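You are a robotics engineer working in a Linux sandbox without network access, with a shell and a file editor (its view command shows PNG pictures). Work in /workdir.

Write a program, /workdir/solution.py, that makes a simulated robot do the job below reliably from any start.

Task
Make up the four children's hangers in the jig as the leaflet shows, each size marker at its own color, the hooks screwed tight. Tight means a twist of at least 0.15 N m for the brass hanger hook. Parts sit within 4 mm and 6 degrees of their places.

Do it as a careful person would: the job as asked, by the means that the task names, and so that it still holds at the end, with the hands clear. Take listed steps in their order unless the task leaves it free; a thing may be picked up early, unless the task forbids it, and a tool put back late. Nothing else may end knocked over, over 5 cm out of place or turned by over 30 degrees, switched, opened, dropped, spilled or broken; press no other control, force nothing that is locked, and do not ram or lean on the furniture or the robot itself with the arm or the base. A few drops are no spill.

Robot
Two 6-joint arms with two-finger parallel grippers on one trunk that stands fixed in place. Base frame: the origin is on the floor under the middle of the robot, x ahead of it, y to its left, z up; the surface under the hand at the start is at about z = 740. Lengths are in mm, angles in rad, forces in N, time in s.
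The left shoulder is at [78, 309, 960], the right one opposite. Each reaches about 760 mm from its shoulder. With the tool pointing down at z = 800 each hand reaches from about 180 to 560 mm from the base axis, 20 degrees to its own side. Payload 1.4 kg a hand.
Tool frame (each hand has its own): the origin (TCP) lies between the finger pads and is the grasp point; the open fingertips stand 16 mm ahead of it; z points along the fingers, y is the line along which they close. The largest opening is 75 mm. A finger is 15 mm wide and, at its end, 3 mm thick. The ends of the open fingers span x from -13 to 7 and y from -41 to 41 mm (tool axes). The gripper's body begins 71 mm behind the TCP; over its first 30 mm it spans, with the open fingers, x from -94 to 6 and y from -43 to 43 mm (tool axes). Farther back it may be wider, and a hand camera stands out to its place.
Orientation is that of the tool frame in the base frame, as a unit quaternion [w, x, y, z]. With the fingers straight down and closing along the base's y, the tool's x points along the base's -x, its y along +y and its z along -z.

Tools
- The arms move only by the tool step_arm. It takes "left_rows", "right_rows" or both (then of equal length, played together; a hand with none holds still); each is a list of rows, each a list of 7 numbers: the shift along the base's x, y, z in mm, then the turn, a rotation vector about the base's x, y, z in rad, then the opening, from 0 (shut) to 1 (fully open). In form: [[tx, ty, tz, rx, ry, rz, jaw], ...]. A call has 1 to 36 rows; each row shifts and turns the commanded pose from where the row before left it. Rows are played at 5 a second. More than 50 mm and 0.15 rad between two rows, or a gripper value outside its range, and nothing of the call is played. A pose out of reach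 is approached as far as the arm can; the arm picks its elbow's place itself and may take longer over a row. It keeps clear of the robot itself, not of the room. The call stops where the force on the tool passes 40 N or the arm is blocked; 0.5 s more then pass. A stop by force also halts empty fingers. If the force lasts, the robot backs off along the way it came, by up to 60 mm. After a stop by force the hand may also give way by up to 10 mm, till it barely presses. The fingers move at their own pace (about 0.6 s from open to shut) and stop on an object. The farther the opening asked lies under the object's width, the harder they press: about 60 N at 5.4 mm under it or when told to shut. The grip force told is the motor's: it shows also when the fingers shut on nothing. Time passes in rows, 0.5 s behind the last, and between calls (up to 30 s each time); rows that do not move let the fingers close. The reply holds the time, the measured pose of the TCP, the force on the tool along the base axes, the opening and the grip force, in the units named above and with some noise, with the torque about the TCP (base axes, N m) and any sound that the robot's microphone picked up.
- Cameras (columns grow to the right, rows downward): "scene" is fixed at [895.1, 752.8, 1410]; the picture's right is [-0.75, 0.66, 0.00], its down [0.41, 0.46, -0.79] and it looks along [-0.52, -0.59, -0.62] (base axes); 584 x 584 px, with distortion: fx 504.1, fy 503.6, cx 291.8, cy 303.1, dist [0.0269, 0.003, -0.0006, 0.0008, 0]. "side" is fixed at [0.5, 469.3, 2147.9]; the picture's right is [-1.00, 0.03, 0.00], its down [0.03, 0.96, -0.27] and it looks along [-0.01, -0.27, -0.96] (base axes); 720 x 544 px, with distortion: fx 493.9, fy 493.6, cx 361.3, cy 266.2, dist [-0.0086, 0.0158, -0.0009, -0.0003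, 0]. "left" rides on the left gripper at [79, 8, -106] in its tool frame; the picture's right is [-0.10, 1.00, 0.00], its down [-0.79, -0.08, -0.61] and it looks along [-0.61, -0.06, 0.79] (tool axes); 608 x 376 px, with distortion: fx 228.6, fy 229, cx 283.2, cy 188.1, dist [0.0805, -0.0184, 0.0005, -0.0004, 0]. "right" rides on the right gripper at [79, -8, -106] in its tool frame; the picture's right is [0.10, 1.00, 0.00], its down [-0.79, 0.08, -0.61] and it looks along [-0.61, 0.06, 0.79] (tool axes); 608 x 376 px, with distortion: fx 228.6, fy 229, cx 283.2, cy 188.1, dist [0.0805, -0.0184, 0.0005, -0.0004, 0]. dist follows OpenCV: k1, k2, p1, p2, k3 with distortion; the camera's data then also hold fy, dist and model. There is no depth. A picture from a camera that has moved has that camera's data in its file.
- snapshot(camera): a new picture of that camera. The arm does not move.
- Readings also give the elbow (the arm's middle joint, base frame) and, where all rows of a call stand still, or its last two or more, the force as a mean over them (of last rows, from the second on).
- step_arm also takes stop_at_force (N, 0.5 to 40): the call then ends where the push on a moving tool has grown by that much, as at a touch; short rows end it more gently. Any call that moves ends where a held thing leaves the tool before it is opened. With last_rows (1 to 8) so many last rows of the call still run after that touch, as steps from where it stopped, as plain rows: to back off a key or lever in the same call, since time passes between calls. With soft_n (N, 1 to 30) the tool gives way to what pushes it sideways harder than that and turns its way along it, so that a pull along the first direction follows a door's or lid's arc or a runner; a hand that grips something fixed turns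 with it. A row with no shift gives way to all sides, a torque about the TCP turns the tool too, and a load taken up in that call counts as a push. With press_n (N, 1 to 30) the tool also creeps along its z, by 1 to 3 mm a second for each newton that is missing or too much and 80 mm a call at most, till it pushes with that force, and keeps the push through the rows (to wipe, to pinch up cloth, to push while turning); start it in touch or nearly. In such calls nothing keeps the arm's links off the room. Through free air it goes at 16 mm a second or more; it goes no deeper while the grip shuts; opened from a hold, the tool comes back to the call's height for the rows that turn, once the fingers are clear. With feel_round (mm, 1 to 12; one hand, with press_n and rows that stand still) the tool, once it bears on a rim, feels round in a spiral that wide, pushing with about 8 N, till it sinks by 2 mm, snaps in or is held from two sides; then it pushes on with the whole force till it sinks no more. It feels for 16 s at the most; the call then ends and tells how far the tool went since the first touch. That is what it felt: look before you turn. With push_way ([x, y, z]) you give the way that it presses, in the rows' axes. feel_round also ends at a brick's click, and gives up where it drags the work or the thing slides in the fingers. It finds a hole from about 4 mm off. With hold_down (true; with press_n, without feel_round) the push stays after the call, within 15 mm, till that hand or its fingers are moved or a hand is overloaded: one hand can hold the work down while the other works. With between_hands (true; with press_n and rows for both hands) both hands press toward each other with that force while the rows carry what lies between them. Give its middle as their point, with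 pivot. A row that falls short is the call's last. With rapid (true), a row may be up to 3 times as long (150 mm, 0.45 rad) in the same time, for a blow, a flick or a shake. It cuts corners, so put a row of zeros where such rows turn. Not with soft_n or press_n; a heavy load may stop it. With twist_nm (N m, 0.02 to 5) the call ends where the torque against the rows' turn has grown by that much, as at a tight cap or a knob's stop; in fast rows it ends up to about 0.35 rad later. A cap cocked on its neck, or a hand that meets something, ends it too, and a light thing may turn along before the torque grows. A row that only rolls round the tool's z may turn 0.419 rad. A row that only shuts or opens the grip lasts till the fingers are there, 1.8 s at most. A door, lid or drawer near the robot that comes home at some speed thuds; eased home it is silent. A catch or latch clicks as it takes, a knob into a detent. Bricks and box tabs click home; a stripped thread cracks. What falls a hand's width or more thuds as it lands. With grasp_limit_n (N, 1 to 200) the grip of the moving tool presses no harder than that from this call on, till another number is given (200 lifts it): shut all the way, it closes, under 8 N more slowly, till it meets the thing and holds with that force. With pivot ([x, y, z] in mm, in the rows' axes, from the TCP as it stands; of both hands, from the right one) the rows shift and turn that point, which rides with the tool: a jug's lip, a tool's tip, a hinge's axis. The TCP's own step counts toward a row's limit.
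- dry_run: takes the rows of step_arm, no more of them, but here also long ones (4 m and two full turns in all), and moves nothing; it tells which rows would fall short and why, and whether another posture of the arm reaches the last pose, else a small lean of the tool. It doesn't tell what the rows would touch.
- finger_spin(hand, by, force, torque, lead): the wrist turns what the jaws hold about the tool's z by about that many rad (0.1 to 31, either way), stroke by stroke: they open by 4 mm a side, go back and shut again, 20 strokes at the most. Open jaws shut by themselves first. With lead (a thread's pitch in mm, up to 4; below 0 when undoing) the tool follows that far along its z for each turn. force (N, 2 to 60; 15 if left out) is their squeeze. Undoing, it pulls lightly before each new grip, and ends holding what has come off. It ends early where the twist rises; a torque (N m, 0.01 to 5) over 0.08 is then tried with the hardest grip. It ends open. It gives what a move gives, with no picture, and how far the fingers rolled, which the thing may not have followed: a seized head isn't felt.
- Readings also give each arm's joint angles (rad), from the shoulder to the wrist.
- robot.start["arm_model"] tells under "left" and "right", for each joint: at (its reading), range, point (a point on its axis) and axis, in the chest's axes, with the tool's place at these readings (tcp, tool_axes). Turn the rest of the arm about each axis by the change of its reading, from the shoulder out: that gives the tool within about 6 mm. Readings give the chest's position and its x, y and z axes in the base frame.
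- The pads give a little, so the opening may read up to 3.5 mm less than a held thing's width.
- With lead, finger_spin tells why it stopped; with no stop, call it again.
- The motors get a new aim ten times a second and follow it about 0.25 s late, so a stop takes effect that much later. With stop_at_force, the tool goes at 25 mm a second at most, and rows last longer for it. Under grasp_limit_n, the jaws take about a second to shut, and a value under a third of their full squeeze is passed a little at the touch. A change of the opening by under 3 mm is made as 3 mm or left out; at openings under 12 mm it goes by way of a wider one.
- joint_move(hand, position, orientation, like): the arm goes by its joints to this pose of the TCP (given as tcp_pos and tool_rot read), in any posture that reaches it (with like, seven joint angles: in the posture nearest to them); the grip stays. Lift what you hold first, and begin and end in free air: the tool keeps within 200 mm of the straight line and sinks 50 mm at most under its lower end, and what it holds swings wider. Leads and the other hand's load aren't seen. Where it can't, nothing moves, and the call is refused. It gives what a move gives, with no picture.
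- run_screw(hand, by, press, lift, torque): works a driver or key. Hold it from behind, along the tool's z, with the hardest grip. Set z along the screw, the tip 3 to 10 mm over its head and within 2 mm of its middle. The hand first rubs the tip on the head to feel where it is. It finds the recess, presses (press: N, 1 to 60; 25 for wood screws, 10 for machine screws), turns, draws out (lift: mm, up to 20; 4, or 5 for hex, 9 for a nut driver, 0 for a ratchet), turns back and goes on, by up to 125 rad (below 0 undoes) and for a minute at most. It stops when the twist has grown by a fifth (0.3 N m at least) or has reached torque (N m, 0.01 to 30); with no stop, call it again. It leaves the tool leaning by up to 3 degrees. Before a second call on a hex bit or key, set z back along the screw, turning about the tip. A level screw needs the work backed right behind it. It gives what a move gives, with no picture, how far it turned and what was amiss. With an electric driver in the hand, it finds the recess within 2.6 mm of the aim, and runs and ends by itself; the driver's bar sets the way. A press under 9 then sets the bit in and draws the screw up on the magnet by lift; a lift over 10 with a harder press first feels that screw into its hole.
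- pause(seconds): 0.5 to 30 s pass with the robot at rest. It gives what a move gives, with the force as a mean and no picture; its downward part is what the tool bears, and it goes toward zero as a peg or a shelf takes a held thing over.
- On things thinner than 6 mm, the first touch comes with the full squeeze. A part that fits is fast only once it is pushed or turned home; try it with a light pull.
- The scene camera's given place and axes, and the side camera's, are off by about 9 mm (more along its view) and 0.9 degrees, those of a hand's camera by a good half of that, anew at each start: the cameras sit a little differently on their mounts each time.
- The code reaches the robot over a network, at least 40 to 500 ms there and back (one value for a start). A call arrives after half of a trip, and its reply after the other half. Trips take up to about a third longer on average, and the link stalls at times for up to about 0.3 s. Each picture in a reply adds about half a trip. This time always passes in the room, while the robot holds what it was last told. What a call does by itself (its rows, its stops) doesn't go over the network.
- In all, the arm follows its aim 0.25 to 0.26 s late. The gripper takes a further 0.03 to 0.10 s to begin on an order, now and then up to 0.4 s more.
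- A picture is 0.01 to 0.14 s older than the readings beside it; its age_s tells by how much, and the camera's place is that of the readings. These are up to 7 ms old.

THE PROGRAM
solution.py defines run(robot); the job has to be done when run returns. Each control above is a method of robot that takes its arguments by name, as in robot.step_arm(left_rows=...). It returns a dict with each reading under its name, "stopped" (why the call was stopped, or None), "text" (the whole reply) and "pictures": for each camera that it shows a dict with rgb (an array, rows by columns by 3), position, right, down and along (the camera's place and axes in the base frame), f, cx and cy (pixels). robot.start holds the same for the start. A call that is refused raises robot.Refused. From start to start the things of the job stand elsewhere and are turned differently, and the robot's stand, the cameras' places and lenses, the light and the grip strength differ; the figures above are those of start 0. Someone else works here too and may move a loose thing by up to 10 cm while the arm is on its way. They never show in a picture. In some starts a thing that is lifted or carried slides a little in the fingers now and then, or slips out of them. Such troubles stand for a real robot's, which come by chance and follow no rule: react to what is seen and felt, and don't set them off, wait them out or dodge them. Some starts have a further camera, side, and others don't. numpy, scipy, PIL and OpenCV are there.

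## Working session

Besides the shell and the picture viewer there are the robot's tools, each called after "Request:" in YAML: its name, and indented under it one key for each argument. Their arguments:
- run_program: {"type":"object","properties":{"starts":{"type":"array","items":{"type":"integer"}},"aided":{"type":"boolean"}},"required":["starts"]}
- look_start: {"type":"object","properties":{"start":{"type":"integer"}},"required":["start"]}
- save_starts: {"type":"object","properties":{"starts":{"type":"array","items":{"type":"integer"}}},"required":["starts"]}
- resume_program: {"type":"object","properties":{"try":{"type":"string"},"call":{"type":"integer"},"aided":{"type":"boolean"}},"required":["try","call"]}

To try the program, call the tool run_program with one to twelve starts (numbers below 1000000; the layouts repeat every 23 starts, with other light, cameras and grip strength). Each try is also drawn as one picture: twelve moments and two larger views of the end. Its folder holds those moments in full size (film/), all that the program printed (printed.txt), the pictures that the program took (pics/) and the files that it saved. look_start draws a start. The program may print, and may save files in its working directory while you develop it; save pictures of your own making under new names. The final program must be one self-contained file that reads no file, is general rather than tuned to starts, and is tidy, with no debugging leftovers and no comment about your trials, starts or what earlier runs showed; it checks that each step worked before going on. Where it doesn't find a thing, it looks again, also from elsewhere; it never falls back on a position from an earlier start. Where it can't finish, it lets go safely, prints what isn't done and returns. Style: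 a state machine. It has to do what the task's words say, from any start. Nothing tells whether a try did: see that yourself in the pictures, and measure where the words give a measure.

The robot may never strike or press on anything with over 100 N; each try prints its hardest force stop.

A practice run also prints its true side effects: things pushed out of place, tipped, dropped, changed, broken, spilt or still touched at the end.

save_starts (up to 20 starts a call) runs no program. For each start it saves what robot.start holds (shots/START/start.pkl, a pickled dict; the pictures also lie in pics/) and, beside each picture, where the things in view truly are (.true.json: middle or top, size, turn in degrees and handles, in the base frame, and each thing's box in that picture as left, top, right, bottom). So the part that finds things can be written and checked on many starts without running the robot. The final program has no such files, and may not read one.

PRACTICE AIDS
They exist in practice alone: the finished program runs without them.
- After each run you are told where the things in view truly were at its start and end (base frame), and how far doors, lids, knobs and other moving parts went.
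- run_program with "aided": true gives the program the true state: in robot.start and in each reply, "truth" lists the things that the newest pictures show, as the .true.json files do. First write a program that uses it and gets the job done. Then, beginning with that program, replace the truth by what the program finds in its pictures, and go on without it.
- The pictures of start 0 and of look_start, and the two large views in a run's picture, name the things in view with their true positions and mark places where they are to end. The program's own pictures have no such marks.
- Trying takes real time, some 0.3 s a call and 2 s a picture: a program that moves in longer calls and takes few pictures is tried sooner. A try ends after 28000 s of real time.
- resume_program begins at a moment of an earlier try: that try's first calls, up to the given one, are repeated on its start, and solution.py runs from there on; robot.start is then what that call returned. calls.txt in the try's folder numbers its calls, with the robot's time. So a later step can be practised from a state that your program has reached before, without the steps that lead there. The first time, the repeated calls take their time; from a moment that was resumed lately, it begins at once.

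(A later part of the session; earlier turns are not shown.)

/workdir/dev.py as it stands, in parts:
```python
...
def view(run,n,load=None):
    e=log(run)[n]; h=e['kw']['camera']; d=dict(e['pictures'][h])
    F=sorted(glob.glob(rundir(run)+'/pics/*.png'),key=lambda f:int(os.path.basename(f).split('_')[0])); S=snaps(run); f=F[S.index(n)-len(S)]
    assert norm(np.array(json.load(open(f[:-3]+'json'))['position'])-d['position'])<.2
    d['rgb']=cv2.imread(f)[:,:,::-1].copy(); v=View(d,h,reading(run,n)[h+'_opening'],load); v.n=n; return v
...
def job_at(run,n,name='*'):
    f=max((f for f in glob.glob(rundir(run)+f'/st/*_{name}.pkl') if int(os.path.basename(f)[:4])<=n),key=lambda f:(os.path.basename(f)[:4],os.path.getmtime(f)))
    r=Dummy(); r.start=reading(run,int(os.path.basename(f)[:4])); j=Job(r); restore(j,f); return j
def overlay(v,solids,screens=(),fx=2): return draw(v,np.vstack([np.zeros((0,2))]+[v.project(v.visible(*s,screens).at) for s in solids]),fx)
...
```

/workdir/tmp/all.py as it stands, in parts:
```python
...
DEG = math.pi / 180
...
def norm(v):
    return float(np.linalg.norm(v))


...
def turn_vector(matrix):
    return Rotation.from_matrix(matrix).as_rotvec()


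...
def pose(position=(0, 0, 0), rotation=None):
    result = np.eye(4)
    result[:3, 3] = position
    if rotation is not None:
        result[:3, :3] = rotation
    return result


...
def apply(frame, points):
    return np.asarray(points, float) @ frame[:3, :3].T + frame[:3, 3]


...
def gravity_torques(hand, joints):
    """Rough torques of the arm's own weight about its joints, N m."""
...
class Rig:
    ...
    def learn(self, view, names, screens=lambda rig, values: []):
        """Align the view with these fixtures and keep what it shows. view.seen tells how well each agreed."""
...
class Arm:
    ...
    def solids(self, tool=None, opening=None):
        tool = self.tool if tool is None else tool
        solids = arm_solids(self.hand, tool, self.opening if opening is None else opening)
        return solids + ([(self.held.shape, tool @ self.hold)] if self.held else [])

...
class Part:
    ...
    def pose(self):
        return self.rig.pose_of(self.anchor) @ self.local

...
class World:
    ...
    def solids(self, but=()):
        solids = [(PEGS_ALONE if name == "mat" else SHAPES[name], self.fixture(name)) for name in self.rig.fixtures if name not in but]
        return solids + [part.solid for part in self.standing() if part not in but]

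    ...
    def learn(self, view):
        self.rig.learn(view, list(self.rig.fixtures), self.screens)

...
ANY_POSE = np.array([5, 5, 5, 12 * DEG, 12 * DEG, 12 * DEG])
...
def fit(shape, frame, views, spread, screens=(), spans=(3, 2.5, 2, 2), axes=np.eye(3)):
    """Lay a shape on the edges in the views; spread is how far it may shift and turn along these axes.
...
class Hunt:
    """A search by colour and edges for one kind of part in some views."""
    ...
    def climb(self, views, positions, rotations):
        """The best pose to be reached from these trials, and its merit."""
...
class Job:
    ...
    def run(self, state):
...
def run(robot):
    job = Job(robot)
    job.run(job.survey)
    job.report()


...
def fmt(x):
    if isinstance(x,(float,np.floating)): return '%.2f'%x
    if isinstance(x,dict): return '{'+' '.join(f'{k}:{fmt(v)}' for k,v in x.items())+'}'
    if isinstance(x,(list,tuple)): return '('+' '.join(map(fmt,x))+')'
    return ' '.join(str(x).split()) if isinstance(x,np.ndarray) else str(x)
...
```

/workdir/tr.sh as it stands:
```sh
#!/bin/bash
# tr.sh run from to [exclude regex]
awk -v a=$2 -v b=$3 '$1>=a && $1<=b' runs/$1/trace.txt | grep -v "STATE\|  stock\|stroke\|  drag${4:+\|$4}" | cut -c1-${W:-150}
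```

View /workdir/tmp/o.png

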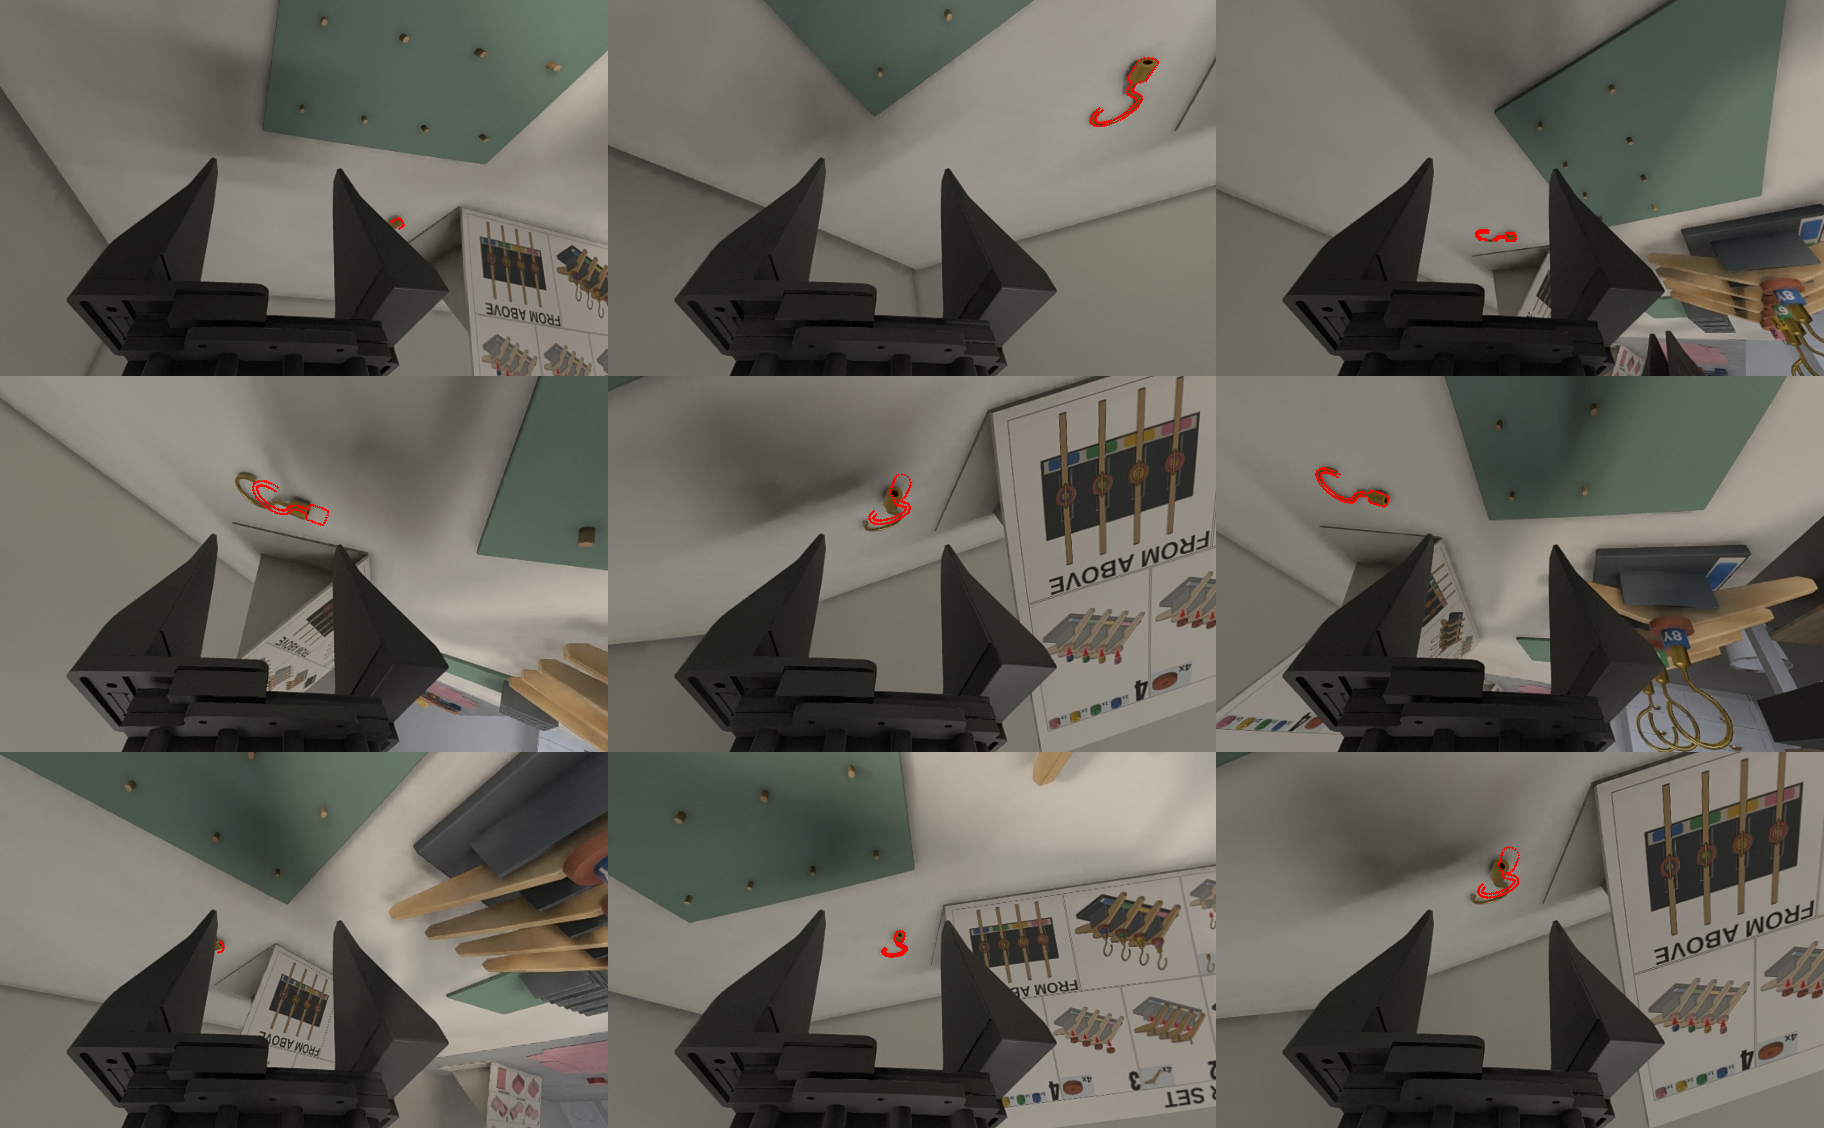

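```bash
cd /workdir; cat src/e_rig.py; sed -n '/^def gravity_torques/,$p' src/a_geom.py
```

```text
# ======================================================================================
# Calibration: the arms' errors and the fixtures' places, from the hand cameras' pictures
# ======================================================================================

class View(Picture):
    """A hand camera's picture together with the state of its arm."""

    numbers = itertools.count()

    def __init__(self, data, hand, opening, load=None):
        super().__init__(data)
        self.hand, self.opening, self.load = hand, opening, load
        self.joints = backward(hand, self.told @ inverse(MOUNT[hand]))
        self.tool = self.told @ inverse(MOUNT[hand])
        self.number, self.give = next(View.numbers), np.zeros(6)
        self.seen = {}

    def fingers(self):
        return [(FINGERS[k], self.tool @ pose(EY * k * self.opening / 2)) for k in (-1, 1)]

    def mask_gripper(self, grow, fingers=True, load=True):
        back = inverse(self.camera)
        self.blind = self.cover(PALM, back @ self.tool, grow)
        for shape, place in self.fingers() if fingers else []:
            self.blind |= self.cover(shape, back @ place, grow)
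        if load and self.load:
            self.blind |= self.cover(self.load[0], back @ self.tool @ self.load[1], grow + 3)


class Rig:
    """A Gaussian belief about each arm (joint offsets, sag, play, camera mount) and the fixtures (x, y, yaw)."""

    USUAL = np.r_[[0.0] * 6, np.array([0.06, 0.33, 0.65, 0.3, 0.1]) * DEG, [0.0] * 6]
    ARM = np.r_[np.array([1.2, 1.2, 1.6, 1.8, 1.6, 3.0, 0.04, 0.2, 0.25, 0.5, 0.12]) * DEG, [3.8] * 3, [0.3 * DEG] * 3]
    GIVE = np.array([0.07, 0.07, 0.07, 0.09, 0.09, 0.15]) * DEG
    PLACE = np.array([20.0, 20.0, 5 * DEG])
    PIXEL = 0.8

    def __init__(self):
        size = len(self.ARM)
        self.index = {hand: np.arange(size) + k * size for k, hand in enumerate(HANDS)}
        self.usual, self.spread = np.tile(self.USUAL, 2), np.tile(self.ARM, 2)
        self.values, self.sureness = self.usual, np.diag(self.spread ** -2.0)
        self.fixtures, self.shapes, self.lessons = {}, {}, {}
        self.give = {hand: np.zeros(6) for hand in HANDS}

    def copy(self):
        twin = copy.copy(self)
        vars(twin).update({name: value.copy() for name, value in vars(self).items()})
        return twin

    def place(self, name, shape, guess, spread=PLACE):
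        """Begin a new belief about where a fixture stands."""
        self.fixtures[name], self.shapes[name] = np.arange(3) + len(self.values), shape
        self.usual, self.spread, self.values = np.r_[self.usual, guess], np.r_[self.spread, spread], np.r_[self.values, guess]
        self.solve()

    def pose_of(self, name, values=None):
        x, y, yaw = (self.values if values is None else values)[self.fixtures[name]]
        return flat_pose(x, y, TABLE, yaw)

    @staticmethod
    def bends(hand, joints):
        """How much each of an arm's eleven error terms bends each joint."""
        torques = gravity_torques(hand, joints)
        return np.c_[np.eye(6), np.diag(torques)[:, 1:5], np.eye(6)[5] * np.clip(torques[5] / 0.05, -1, 1)]

    def joint_errors(self, hand, joints):
        return self.bends(hand, joints) @ self.values[self.index[hand][:11]] + self.give[hand]

    def true_tool(self, hand, read):
        joints = backward(hand, read)
        return read if joints is None else forward(hand, joints + self.joint_errors(hand, joints))[0]

    def read_joints(self, hand, tool):
        """The joint readings at which the tool truly has this pose; None if there are none."""
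        joints = backward(hand, tool)
        if joints is None:
            return None
        return joints - self.joint_errors(hand, joints - self.joint_errors(hand, joints))

    def mount(self, hand, values=None):
        return nudge(MOUNT[hand], (self.values if values is None else values)[self.index[hand][11:]])

    def set_view(self, view, values):
        """Put the view where these values say; gives the twists of its tool and of its camera alone, per value."""
        own, bends = self.index[view.hand], self.bends(view.hand, view.joints)
        view.tool, points, axes = forward(view.hand, view.joints + bends @ values[own[:11]] + view.give)
        view.camera = view.tool @ self.mount(view.hand, values)
        arm, mount = np.zeros((2, 6, len(values) + 6))
        arm[:, -6:] = twist_about(points, axes).T
        arm[:, own[:11]] = arm[:, -6:] @ bends
        mount[:, own[11:]] = twists_at(view.eye, view.camera[:3, :3])
        return arm, mount

    def refresh(self, views):
        for view in views:
            self.set_view(view, self.values)

    def targets(self, view, values, names, screens):
        """For each name: its marks in this view, and their twist against the camera per value."""
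        arm, mount = self.set_view(view, values)
        result = {}
        for name in names:
            if name == "fingers":
                pair = view.fingers()
                result[name] = Marks.join([view.visible(*pair[k], [pair[1 - k]]) for k in (0, 1)]), -mount
            else:
                frame, own = self.pose_of(name, values), np.zeros_like(arm)
                own[:, self.fixtures[name]] = twists_at(frame[:3, 3])[:, [0, 1, 5]]
                others = [(self.shapes[n], self.pose_of(n, values)) for n in self.fixtures if n != name]
                result[name] = view.visible(self.shapes[name], frame, others + screens(self, values)), own - arm - mount
        return {name: pair for name, pair in result.items() if len(pair[0]) >= 25}

    def solve(self):
        """Weigh all lessons together; one that is at odds with the rest counts for less."""
        size = len(self.values)
        lessons = [(np.pad(rows, ((0, 0), (0, size - rows.shape[1]))), sides) for rows, sides in self.lessons.values()]
        for strictness in (0.0, 0.05, 0.3, 0.3):
            self.sureness, evidence = np.diag(self.spread ** -2.0), self.usual / self.spread ** 2
            for rows, sides in lessons:
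                weight = 1 / (1 + strictness * np.mean((rows @ self.values - sides) ** 2)) ** 1.5
                self.sureness += weight * rows.T @ rows
                evidence += weight * rows.T @ sides
            self.values = np.linalg.solve(self.sureness, evidence)

    def search(self, view, names, screens, state, spread, random):
        """Where the belief is vague, move the state to the best of many trial alignments."""
        for name in names:
            view.give = state[-6:]
            target = self.targets(view, state[:-6], [name], screens).get(name)
            if target is None:
                continue
            marks, twists = target
            marks = marks[marks.tint.any(1)]
            marks = marks[::max(1, len(marks) // 90)]
            cover = twists @ spread @ twists.T
            trials = random.multivariate_normal(np.zeros(6), cover, 1200, method="eigh")
            moves = view.project(marks.at + trials[:40, None, :3] + np.cross(trials[:40, None, 3:], marks.at)) - view.project(marks.at)
            doubt = math.sqrt(np.mean(moves ** 2)) if len(marks) > 15 else 0.0
            if doubt < 1.2:
                continue
            width, best, scale = float(np.clip(0.5 * doubt, 2, 10)), np.zeros((1, 6)), 1.0
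            for _ in range(5):
                tried = np.vstack([best, best[random.integers(len(best), size=len(trials))] + trials * scale])
                merit = view.contrast(marks, tried, width)
                best = tried[np.argsort(-merit)[:10]]
                trials = random.permutation(trials)[:500]
                width, scale = max(1.5, 0.62 * width), 0.55 * scale
            if merit.max() > 0.3:
                gain = spread @ twists.T @ np.linalg.inv(cover + 1e-9 * np.diag(np.diag(cover)))
                state = state + gain @ best[0]
                spread = spread - 0.97 * gain @ twists @ spread
        return state

    def align(self, view, names, screens, state, prior):
        """Lay the fixtures on the view's edges. Gives a merit, how well each agrees, and equations for the state."""
        mean, seen = np.r_[self.values, np.zeros(6)], {}
        for span in (4, 3, 2.5, 2, 2):
            view.give = state[-6:]
            rows, sides, merit, seen = [np.zeros((0, len(mean)))], [np.zeros(0)], 0.0, {}
            for name, (marks, twists) in self.targets(view, state[:-6], names, screens).items():
                errors, slopes, weights = view.match(marks, span)
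                seen[name] = agreement(errors, weights)
                merit += seen[name] * math.sqrt(len(marks))
                if span > 2 or seen[name] > 0.38:
                    roots = np.sqrt(weights / (1 + weights.sum() / 150)) / self.PIXEL
                    q, r = np.linalg.qr(twist_slopes(marks, slopes) * roots[:, None])
                    rows.append(r @ twists)
                    sides.append(rows[-1] @ state - q.T @ (errors * roots))
            rows, sides = np.vstack(rows), np.concatenate(sides)
            state = np.linalg.solve(prior + rows.T @ rows, prior @ mean + rows.T @ sides)
        return merit, seen, rows, sides

    def learn(self, view, names, screens=lambda rig, values: []):
        """Align the view with these fixtures and keep what it shows. view.seen tells how well each agreed."""
        starts = [] if view.number not in self.lessons else [np.r_[self.values, view.give]]
        self.lessons.pop(view.number, None)
        self.solve()
        mean, random, results = np.r_[self.values, np.zeros(6)], np.random.default_rng(view.number), []
        self.set_view(view, self.values)
        view.mask_gripper(4, "fingers" not in names)
        for doubt in (1.3, 1.3, 2.0, 3.0):
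            prior = np.pad(self.sureness / doubt ** 2, (0, 6))
            prior[-6:, -6:] = np.diag((2 * doubt * self.GIVE) ** -2.0)
            state = starts.pop() if starts else self.search(view, random.permutation(names), screens, mean, np.linalg.inv(prior), random)
            results.append(self.align(view, names, screens, state, prior))
            if min(results[-1][1].values(), default=1) > 0.52:
                break
        _, view.seen, rows, sides = max(results, key=lambda result: result[0])
        play = rows[:, -6:] * self.GIVE
        whiten = np.linalg.inv(np.linalg.cholesky(np.eye(len(rows)) + play @ play.T))
        if len(rows):
            self.lessons[view.number] = whiten @ rows[:, :-6], whiten @ sides
            self.solve()
        view.give = self.GIVE * (play.T @ whiten.T @ whiten @ (sides - rows[:, :-6] @ self.values))
        self.give[view.hand] = view.give
        self.set_view(view, self.values)
        view.mask_gripper(3)
def gravity_torques(hand, joints):
    """Rough torques of the arm's own weight about its joints, N m."""
    tool, points, axes = forward(hand, joints)
    weights = np.array([0, 12, 10, 4, 4, 6.0])
    centres = np.array([points[0], points[1:3].mean(0), points[2:4].mean(0), points[3:5].mean(0), points[4],
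                        apply(tool, (-35, 0, -90))])
    levers = np.array([weights[i:] @ (centres[i:] - points[i]) for i in range(6)])
    return (levers[:, 0] * axes[:, 1] - levers[:, 1] * axes[:, 0]) / 1000
```

```bash
cd /workdir; cat > tmp/d2.py <<'E'
from dev import *
def probe(run,n,jn,name,hookpose=None):
    j=job_at(run,jn,name); p=j.part; w=j.world; v=view(run,n); w.learn(v)
    H=Hunt(w,p.kind,[v],[p]); rnd=np.random.default_rng(0)
    pos=p.at+rnd.normal(size=(1500,3))*10; R=Rotation.from_rotvec(rnd.normal(size=(1500,3))*3*DEG).as_matrix()@p.pose[:3,:3]
    t=time.time(); f,m=H.climb([v],pos,R); f,q=fit(p.shape,f,[v],ANY_POSE,w.solids([p]),(4,3,2,2))
    d=apply(f,p.shape.middle)-p.at
    print(run[4:],n,'q',round(q,2),'d',d,'cam',v.camera[:3,:3].T@d,'dist',round(norm(p.at-v.eye)),'rot',turn_vector(f[:3,:3]@p.pose[:3,:3].T)/DEG,'J',v.joints.round(2).tolist(),'T',gravity_torques(v.hand,v.joints).round(2).tolist(),fmt(v.seen))
    return v,p,f
ims=[]
for a in (('023_start1',1406,1403,'fetch'),('023_start1',1408,1403,'fetch'),('023_start1',755,755,'recover'),('023_start1',771,771,'recover'),('023_start21',1011,1011,'recover'),('022_start10',1097,1097,'recover'),('022_start10',1294,1294,'recover')):
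    v,p,f=probe(*a); ims.append(overlay(v,[p.solid],[],1))
print(job_at('023_start1',1403).world.rig.values[17:28]/DEG)
cv2.imwrite('tmp/o.png',np.hstack(ims[2:5]))
E
python3 -c "exec(open('tmp/d2.py').read())"; W=150 ./tr.sh 023_start1 745 800 "merits\|lift\|hanger\|on stud\|seen"
```

```text
start1 1406 q 0.85 d [ 11.3 -13.5   4.7] cam [-17.2  -4.2  -3.9] dist 232 rot [-0.3  0.5 -0.6] J [0.31, 1.27, 0.55, 0.5, 1.44, -0.7] T [0.0, 13.32, 5.74, 0.95, 0.02, 0.02] {rack:0.74 mat:0.21}
start1 1408 q 0.86 d [  9.8 -10.4   1.1] cam [-7.4  6.4 10.5] dist 229 rot [-0.3 -0.3 -1.3] J [0.32, 1.23, 0.66, 0.45, 1.61, 0.69] T [0.0, 13.19, 5.72, 0.94, 0.01, -0.02] {}
start1 755 q 0.67 d [10.6 -6.5  0.8] cam [-10.1   2.1   7. ] dist 136 rot [-0.2 -0.3 -1.2] J [0.39, 1.18, 0.77, 0.42, 1.54, 0.05] T [0.0, 12.97, 5.64, 0.89, 0.01, -0.0] {}
start1 771 q 0.59 d [ 9.  -6.7  0.4] cam [-9.7  1.4  5.5] dist 137 rot [-1.3  0.1 -1.4] J [0.39, 1.18, 0.78, 0.41, 1.54, 0.05] T [0.0, 12.95, 5.63, 0.89, 0.01, -0.0] {}
start21 1011 q 0.72 d [13.4  1.5 -0.7] cam [-6.3  9.1  7.8] dist 163 rot [-2.2 -4.7  0.5] J [0.27, 1.22, 0.61, 1.22, 1.51, -0.14] T [0.0, 12.3, 4.86, 0.07, 0.02, -0.0] {jig:0.18 rack:0.95 mat:0.11}
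start10 1097 q 0.82 d [-2.2 -4.1 -0.6] cam [-2.7 -1.5 -3.5] dist 169 rot [-0.3  1.   0.3] J [0.37, 1.34, 0.53, 0.54, 1.56, -0.04] T [0.0, 13.36, 5.64, 0.86, 0.0, 0.0] {}
start10 1294 q 0.81 d [-1.4 -3.7 -0.7] cam [-2.7 -1.5 -2.6] dist 168 rot [-0.5  1.8  1.1] J [0.38, 1.32, 0.57, 0.51, 1.57, -0.04] T [0.0, 13.32, 5.64, 0.87, -0.0, 0.0] {}
[-1.8  1.  -3.3  4.2  2.5 -0.6 -0.   0.6  1.2  0.5  0.1]
 748 == hook 3 1
 752 pick right hook [621.8 -85.4 747.7] 87 4.30 [ 0.6 0.2 -0.8] 27.00
 755   again hook 0.06 [ 2. -1.4 0. ] {}
 755 SETBACK the hook is not where it was (carry pick look_again)
 764 == hook 3 2
 769 pick right hook [622.5 -85.1 747.2] 87 4.30 [ 0.6 0.2 -0.8] 27.00
 771   again hook 0.03 [ 0.6 -1.1 0. ] {}
 771 SETBACK the hook is not where it was (carry pick look_again)
 779 == hook 3 3
 784 pick right hook [622.2 -84.9 747.6] 87 4.30 [ 0.6 0.2 -0.8] 27.00
 786   again hook 0.03 [ 0.8 -1.3 0. ] {}
 786 SETBACK the hook is not where it was (carry pick look_again)
 794 == hook 3 4
 798 pick right hook [ 528.2 -228. 752.2] 95 0.00 [-0.1 -0. -1. ] 27.00
 800   again hook 0.41 [ 2.7 0. -0. ] {mat:0.59}
```

View /workdir/tmp/o.png

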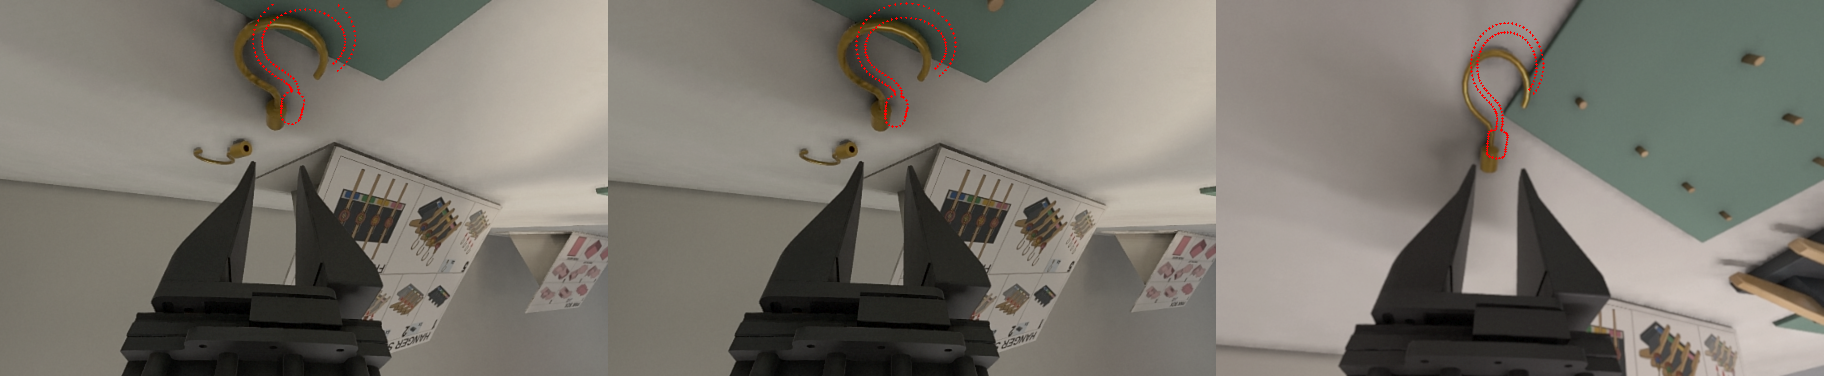

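```bash
cd /workdir; ls; wc -l src/*; cat build.sh; cat tr.sh; cat ed.py
```

```text
__pycache__
build.sh
dev.py
ed.py
exp
lib0.py
mock.py
pics
replay.py
runs
shots
solution.py
src
start0
tmp
tr.sh
   189 src/a_geom.py
   199 src/b_shape.py
   133 src/c_models.py
   162 src/d_pic.py
   201 src/e_rig.py
   252 src/f_arm.py
   231 src/g_world.py
   196 src/h_parts.py
   311 src/i_grips.py
   282 src/j_skills.py
    84 src/k_jig.py
   295 src/l_mount.py
   283 src/m_job.py
  2818 total
#!/bin/bash
# build.sh final          -> solution.py without any debugging
# build.sh ['python line'] -> development build, with the line appended
cd /workdir
if [ "$1" = final ]; then cat src/*.py | grep -v '^ *trace(' > solution.py; else (cat src/*.py exp/rec.py; echo "$1") > solution.py; fi
python3 -m py_compile solution.py
#!/bin/bash
# tr.sh run from to [exclude regex]
awk -v a=$2 -v b=$3 '$1>=a && $1<=b' runs/$1/trace.txt | grep -v "STATE\|  stock\|stroke\|  drag${4:+\|$4}" | cut -c1-${W:-150}
def sub(f,a,b,n=1):
    p='/workdir/src/'+f if '/' not in f else f
    import glob; p=glob.glob(p+'*')[0]; s=open(p).read(); assert s.count(a)>=1 and (n==0 or s.count(a)==n),(f,a,s.count(a)); open(p,'w').write(s.replace(a,b))
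```

```bash
cd /workdir; cat src/j_skills.py
```

```text
# ======================================================================================
# Looking closely, picking up, passing on and putting down
# ======================================================================================

AS_TAKEN = np.array([1.5, 0.3, 0.5, 0.7 * DEG, 1.5 * DEG, 0.7 * DEG])
SLID = np.array([5, 0.5, 5, 3 * DEG, 12 * DEG, 3 * DEG])


def look_round(arm, point, distance=210.0, sides=(-40, 40)):
    """Aligned views of a point from several sides."""
    views = []
    arm.make_way(point)
    for side in sorted(sides, key=lambda s: abs(wrap(arm.bearing(point) + s * DEG - heading(-arm.tool[:3, 0])))):
        tool = arm.vantage(point, distance, arm.bearing(point) + side * DEG, 8 * DEG)
        if tool is not None and arm.route(tool) is not None:
            arm.travel(tool)
            views.append(arm.observe())
    return views


def find_again(arm, name):
    """Measure a fixture where it is believed to be, or else search round there. Tells whether it was seen."""
    before = arm.world.fixture(name)
    views = look_round(arm, before[:3, 3] + EZ * 20, 270.0, (-55, 0, 50))
    trace("seen", name, [view.seen for view in views], show(before, arm.world.fixture(name)))
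    if views and np.median([view.seen.get(name, 0) for view in views]) > 0.42:
        return True
    return find_fixture(arm.world, name, views, (before[1, 3] - 150, before[1, 3] + 150))


def look_again(arm, part):
    """Measure a part once more from where the hand is; it has to be about where it was."""
    view = arm.observe()
    spread = SAME_LEVEL / (6 if part.kind == "body" else 1)
    frame, agreed = best_fit(*part.solid, [view], spread, arm.world.solids([part]), (5, 3, 2, 2))
    trace("  again", part.kind, agreed, apply(frame, part.shape.middle) - part.at, view.seen)
    if agreed < (0.25 if part.kind == "hook" else 0.35):
        raise Setback("the %s is not where it was" % part.kind)
    part.put(shifted(part.pose, apply(frame, part.shape.middle) - part.at) if part.kind in DISCS else frame)


def look_at_load(arm):
    """Measure how the held part sits in the fingers, allowing for its having slid. Gives the view."""
    view = arm.observe()
    view.mask_gripper(2, load=False)
    shape, frame, axes = arm.held.shape, view.tool @ arm.hold, view.tool[:3, :3]
    fits = [fit(shape, frame, [view], AS_TAKEN, (), (4, 3, 2, 2), axes), fit(shape, frame, [view], SLID, (), WIDE_SPANS, axes)]
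    if (fits[0][1] or 0) < 0.5:
        starts = [turned_about(frame, view.tool[:3, 3], turn(axes[:, 1] * angle * DEG)) for angle in (-12, 12, -25, 25)]
        starts += [shifted(frame, axes @ shift) for shift in ((6, 0, 0), (-6, 0, 0), (4, 0, 5), (-4, 0, 5))]
        fits += [fit(shape, start, [view], SLID, (), WIDE_SPANS, axes) for start in starts]
    trace("  load", arm.held.kind, arm.opening, [(round(q or 0, 2), show_in(view.tool, frame, f)) for f, q in fits[:2]], len(fits))

    def merit(result):
        """A change that shows little, as one along the camera's sight does, has to fit the better."""
        depths = [np.linalg.norm(apply(at, shape.core) - view.eye, axis=1) for at in (frame, result[0])]
        return (result[1] or 0) + 0.1 * (result is fits[0]) - 0.045 * min(6.0, np.abs(depths[1] - depths[0]).mean())

    trace("   merits", [merit(result) for result in fits])
    frame, agreed = max(fits, key=merit)
    if (agreed or 0) < 0.3:
        raise Setback("the %s does not sit in the fingers as it should" % arm.held.kind)
    arm.hold = inverse(view.tool) @ frame
    view.load = shape, arm.hold
    view.mask_gripper(3)
    return view


def descend(arm, tool, height, slack=5.5):
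    """Come in to a pose, or within `slack` of it; the last piece begins from a corrected place."""
    above = shifted(tool, way_in(tool) * height)
    arm.line(above)
    arm.settle(above, 0.7)
    if arm.push(-way_in(tool) * height, 4.0, rest=1) or apart(arm.tool, tool)[0] > slack:
        raise Setback("something is in the way of the fingers")
    if apart(arm.tool, tool)[0] <= 5.5:
        arm.settle(tool, 0.8, 2)


def grasp(arm, part, grip, frame):
    """Shut the fingers on a part that has this pose, and make sure that they hold it."""
    missed = inverse(arm.tool) @ frame @ grip.local
    arm.shut(SQUEEZE[part.kind])
    trace("  grasp", part.kind, missed[:3, 3], arm.opening, arm.force)
    if not max(1.8, grip.width - 3.5) < arm.opening < grip.width + 2.5:
        raise Setback("the fingers missed the %s" % part.kind)
    arm.take(part, shifted(grip.hold, missed[:3, 3] * (1, 0, 1)))


def pick(arm, part, grip):
    tool = part.pose @ grip.local
    trace("pick", arm.hand, part.kind, part.at, round(tilt_of(part.pose) / DEG), round(grip.cost, 1), tool[:3, 2], grip.opening)
    arm.make_way(part.at)
    arm.jaws(grip.opening)
    arm.travel(shifted(tool, way_in(tool) * HOVER))
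    look_again(arm, part)
    shift = way_out(arm, part, grip, ways_out(arm.world, part))
    if shift is None:
        raise Setback("the %s is caught under a hanger" % part.kind)
    descend(arm, part.pose @ grip.local, 18.0)
    if not grip.firm:
        arm.push(-EZ * 6.0, 3.0, rest=1)
    grasp(arm, part, grip, part.pose)
    if shift.any():
        arm.push(EZ * 2)
        arm.line(shifted(arm.aim, shift), 5.0, rest=1)
        part.put(shifted(part.pose, shift))
    back_off(arm, HOVER if grip.firm else 2 * HOVER)
    if grip.firm:
        look_at_load(arm)


def let_go(arm, anchor, slot=None, spare=14.0):
    part, frame, arm.held = arm.held, arm.tool @ arm.hold, None
    part.put(frame, anchor)
    part.slot = slot
    arm.jaws(arm.opening + spare)


def back_off(arm, height=HOVER):
    """Lift the hand straight out as far as the arm can; for the rest of the height it is drawn in too."""
    way = way_in(arm.aim)
    straight = max([up for up in np.linspace(0, height, 9) if arm.room(shifted(arm.aim, way * up)) > 0.02], default=0.0)
    above = arm.raised(shifted(arm.aim, way * straight), height - straight) if straight < height else None
    arm.follow([shifted(arm.command, way * straight)] + ([] if above is None else [forward(arm.hand, above)[0]]), 10.0, rest=1)


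def set_down(arm, firm=True):
    """Put the held part on a free spot, upright if that can be done, or else back where it was."""
    world, part = arm.world, arm.held
    tool = rack_pose(arm) if part.kind == "body" else None
    if tool is None:
        tool = resting_pose(arm, part, arm.hold, arm.opening + 14, free_spots(world, part, abs(arm.hold[2, 2]) > 0.7))
    if tool is None:
        tool = part.pose @ inverse(arm.hold)
    trace("set down", part.kind, tool[:3, 3], tool[:3, 2], round(tilt_of(tool @ arm.hold) / DEG))
    frame = tool @ arm.hold
    arm.make_way(tool[:3, 3])
    arm.travel(shifted(tool, way_in(tool) * (HOVER if firm else 2 * HOVER)))
    if firm:
        look_at_load(arm)
        tool = shifted(tool, EZ * (lowest([(part.shape, frame)]) - lowest([(part.shape, tool @ arm.hold)])))
    descend(arm, tool if firm else shifted(tool, EZ * 2), 8.0, 15.0)
    let_go(arm, "mat")
    part.put(at_rest(world, part.kind, part.pose))
    back_off(arm)


def put_down_anyhow(arm):
    """Lower the held part onto whatever is under it; afterwards it has to be looked for."""
    for _ in range(12):
        room = arm.clearance(arm.aim, arm.world.solids(), enough=40.0)
        if room > 2 and arm.room(shifted(arm.aim, -EZ * room)) > 0.02:
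            arm.push(-EZ * room, 8.0)
    arm.lose_load()


def either_arm(first):
    return sorted(first.world.arms.values(), key=lambda arm: arm is not first)


def carry(part, preferred):
    """Bring a part to a free spot with one arm or the other. Tells whether there was a way."""
    world = preferred.world
    spots = free_spots(world, part, upright(part))[:5]
    for arm in either_arm(preferred):
        grip = best_grip(arm, part, carrying_grips(world, part), lambda g: resting_pose(arm, part, g.hold, g.opening, spots) is not None)
        if grip:
            arm.make_way(spots[0])
            pick(arm, part, grip)
            set_down(arm, grip.firm)
            return True
    return False


def other_hand_error(view, arm):
    """The small shift from where the arm's fingers are believed to be to where this view shows them."""
    fingers = Group([(FINGERS[side], pose(EY * side * arm.opening / 2)) for side in (-1, 1)])
    frame, agreed = fit(fingers, arm.tool, [view], np.array([4, 4, 4] + [0.5 * DEG] * 3), [], (8, 5, 3, 2, 2))
    trace("  other hand", agreed, frame[:3, 3] - arm.tool[:3, 3])
    return (frame[:3, 3] - arm.tool[:3, 3]) * ((agreed or 0) > 0.4)


def hand_over(giver, taker, tool, grip):
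    """Pass the held part from hand to hand, and measure from the side how the taker has it."""
    part = giver.held
    trace("hand over", tool[:3, 3], tool[:3, 2], (tool @ giver.hold @ grip.local)[:3, 2])
    giver.make_way(tool[:3, 3])
    giver.travel(tool)
    taker.jaws(grip.opening)
    before = giver.tool @ giver.hold @ grip.local @ pose(-EZ * 28)
    taker.travel(before)
    taker.settle(before, 1.0)
    view = look_at_load(giver)
    frame = shifted(giver.tool @ giver.hold, -other_hand_error(view, taker))
    taker.line(frame @ grip.local, 6.0)
    taker.settle(frame @ grip.local, 1.0, 2)
    grasp(taker, part, grip, frame)
    giver.held = None
    giver.jaws(giver.opening + 22)
    giver.line(giver.aim @ pose(-EZ * 35), 10.0)
    giver.jaws(WIDEST)
    view = giver.observe()
    fingers = shifted(taker.tool, other_hand_error(view, taker))
    frame, agreed = fit(part.shape, fingers @ taker.hold, [view], SLID / 2, hand_solids(taker.hand, fingers, taker.opening), WIDE_SPANS[1:], fingers[:3, :3])
    trace("  from the side", agreed, show_in(fingers, fingers @ taker.hold, frame))
    if (agreed or 0) > 0.4:
        along_pads = difference(np.eye(4), inverse(fingers) @ frame @ inverse(taker.hold)) * (1, 0, 1, 0, 1, 0)
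        taker.hold = nudge(np.eye(4), along_pads) @ taker.hold
    giver.park()


def rake(arm, part):
    """Draw a hook that lies beyond reach nearer, with the shut fingers in its loop. Tells whether there was a way."""
    world, base, options = arm.world, arm_base(arm.hand) * (1, 1, 0), []
    centre = apply(part.pose, EZ * LOOP_CENTRE) * (1, 1, 0)
    floor, gap_way = float(world.ground(centre)), unit(part.pose[:3, :3] @ (0.5, 0, -0.87))
    for swing, length in itertools.product(range(-60, 61, 15), (30, 50, 75, 100, 130)):
        way = level(arm.bearing(centre) + math.pi + swing * DEG)
        track = centre + np.outer(np.linspace(0, length + 8, 12), way)
        gain = norm(centre - base) - norm(track[-1] - base)
        if (world.ground(track, 10) <= floor).all() and gain > 15:
            for pitch, roll in itertools.product((25, 35, 43, 50, 56), (0, 90, -90)):
                tool = pad_at(centre + way * 7, tool_axes(arm.bearing(centre), pitch * DEG) @ turn(EZ * roll * DEG), 0)
                tool[2, 3] += floor + 0.5 - lowest(hand_solids(arm.hand, tool, 0)[:2])
                options.append((pitch / 10 - gain / 20 + 4 * max(0, way @ gap_way - 0.5) + strain(arm, tool), (tool, 0.0, way * length)))
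    return sweep_along(arm, part, options)


def shove(arm, part):
    """Push a disc that cannot be taken to where it has more room, best cradled by both fingertips. Tells whether there was a way."""
    world, radius, options = arm.world, part.shape.high[0], []
    things = np.vstack([apply(frame, shape.points) for shape, frame in world.solids([part])])
    tree = cKDTree(things[things[:, 2] > world.ground(things, 1.0) + 1, :2])

    def drawback(point):
        return max(0.0, radius + 25 - tree.query(point[:2])[0]) + 0.1 * norm(point - (world.edge + 130, 0, point[2]))

    moves = list(itertools.product(np.arange(0, 360, 15) * DEG, (15, 30, 50, 80, 120)))
    stances = [(0, radius), (180, radius)] + [(yaw, 0.0) for yaw in range(0, 360, 45)]
    for (angle, length), whim in zip(moves, whims(part, len(moves))):
        gain, way = drawback(part.at) - drawback(part.at + level(angle) * length), level(angle)
        if gain > 3 and can_slide(world, part, way * length):
            for (yaw, opening), pitch in itertools.product(stances, (0, 15, 30, 42)):
                tool = pad_at(part.at - way * (radius + 8), tool_axes(angle + yaw * DEG, pitch * DEG), 0)
                tool[2, 3] += world.ground(tool[:3, 3], 4.0) + 4.0 - lowest(hand_solids(arm.hand, tool, opening)[:2])
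                cost = pitch / 20 - gain / 4 + length / 40 + 3 * (opening == 0) + whim + strain(arm, tool)
                options.append((cost, (tool, opening, way * (length + 7))))
    return sweep_along(arm, part, options)


def sweep_along(arm, part, options):
    """Make the cheapest of these strokes over the ground for which there is room. Tells whether there was one."""
    obstacles = arm.world.keep_out + arm.world.solids([part])

    def extra(option):
        tool, opening, stroke = option
        cost = crowding(arm, tool, opening, obstacles)
        return cost if cost == np.inf else max(cost, *(crowding(arm, shifted(tool, stroke * k / 4), opening, obstacles, heights=(0,)) for k in (1, 2, 3, 4)))

    best = cheapest(options, extra)
    if best is None:
        return False
    tool, opening, stroke = best
    trace("sweep", part.kind, tool[:3, 3], tool[:3, 2], stroke)
    arm.make_way(part.at)
    arm.jaws(opening)
    arm.travel(shifted(tool, EZ * 30))
    arm.settle(shifted(tool, EZ * 30), 1.0)
    before = part.at
    look_again(arm, part)
    tool = shifted(tool, (part.at - before) * (1, 1, 0))
    arm.line(shifted(tool, EZ * 8))
    arm.settle(shifted(tool, EZ * 8), 0.8)
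    arm.line(shifted(tool, -EZ * 2.5), 4.0, rest=1)
    arm.line(shifted(tool, stroke - EZ * 2.5), 6.0, rest=1)
    arm.line(shifted(tool, stroke - unit(stroke) * 6 + EZ * 15), 10.0)
    back_off(arm, 25.0)
    part.put(shifted(part.pose, stroke - unit(stroke) * 7))
    return True
```

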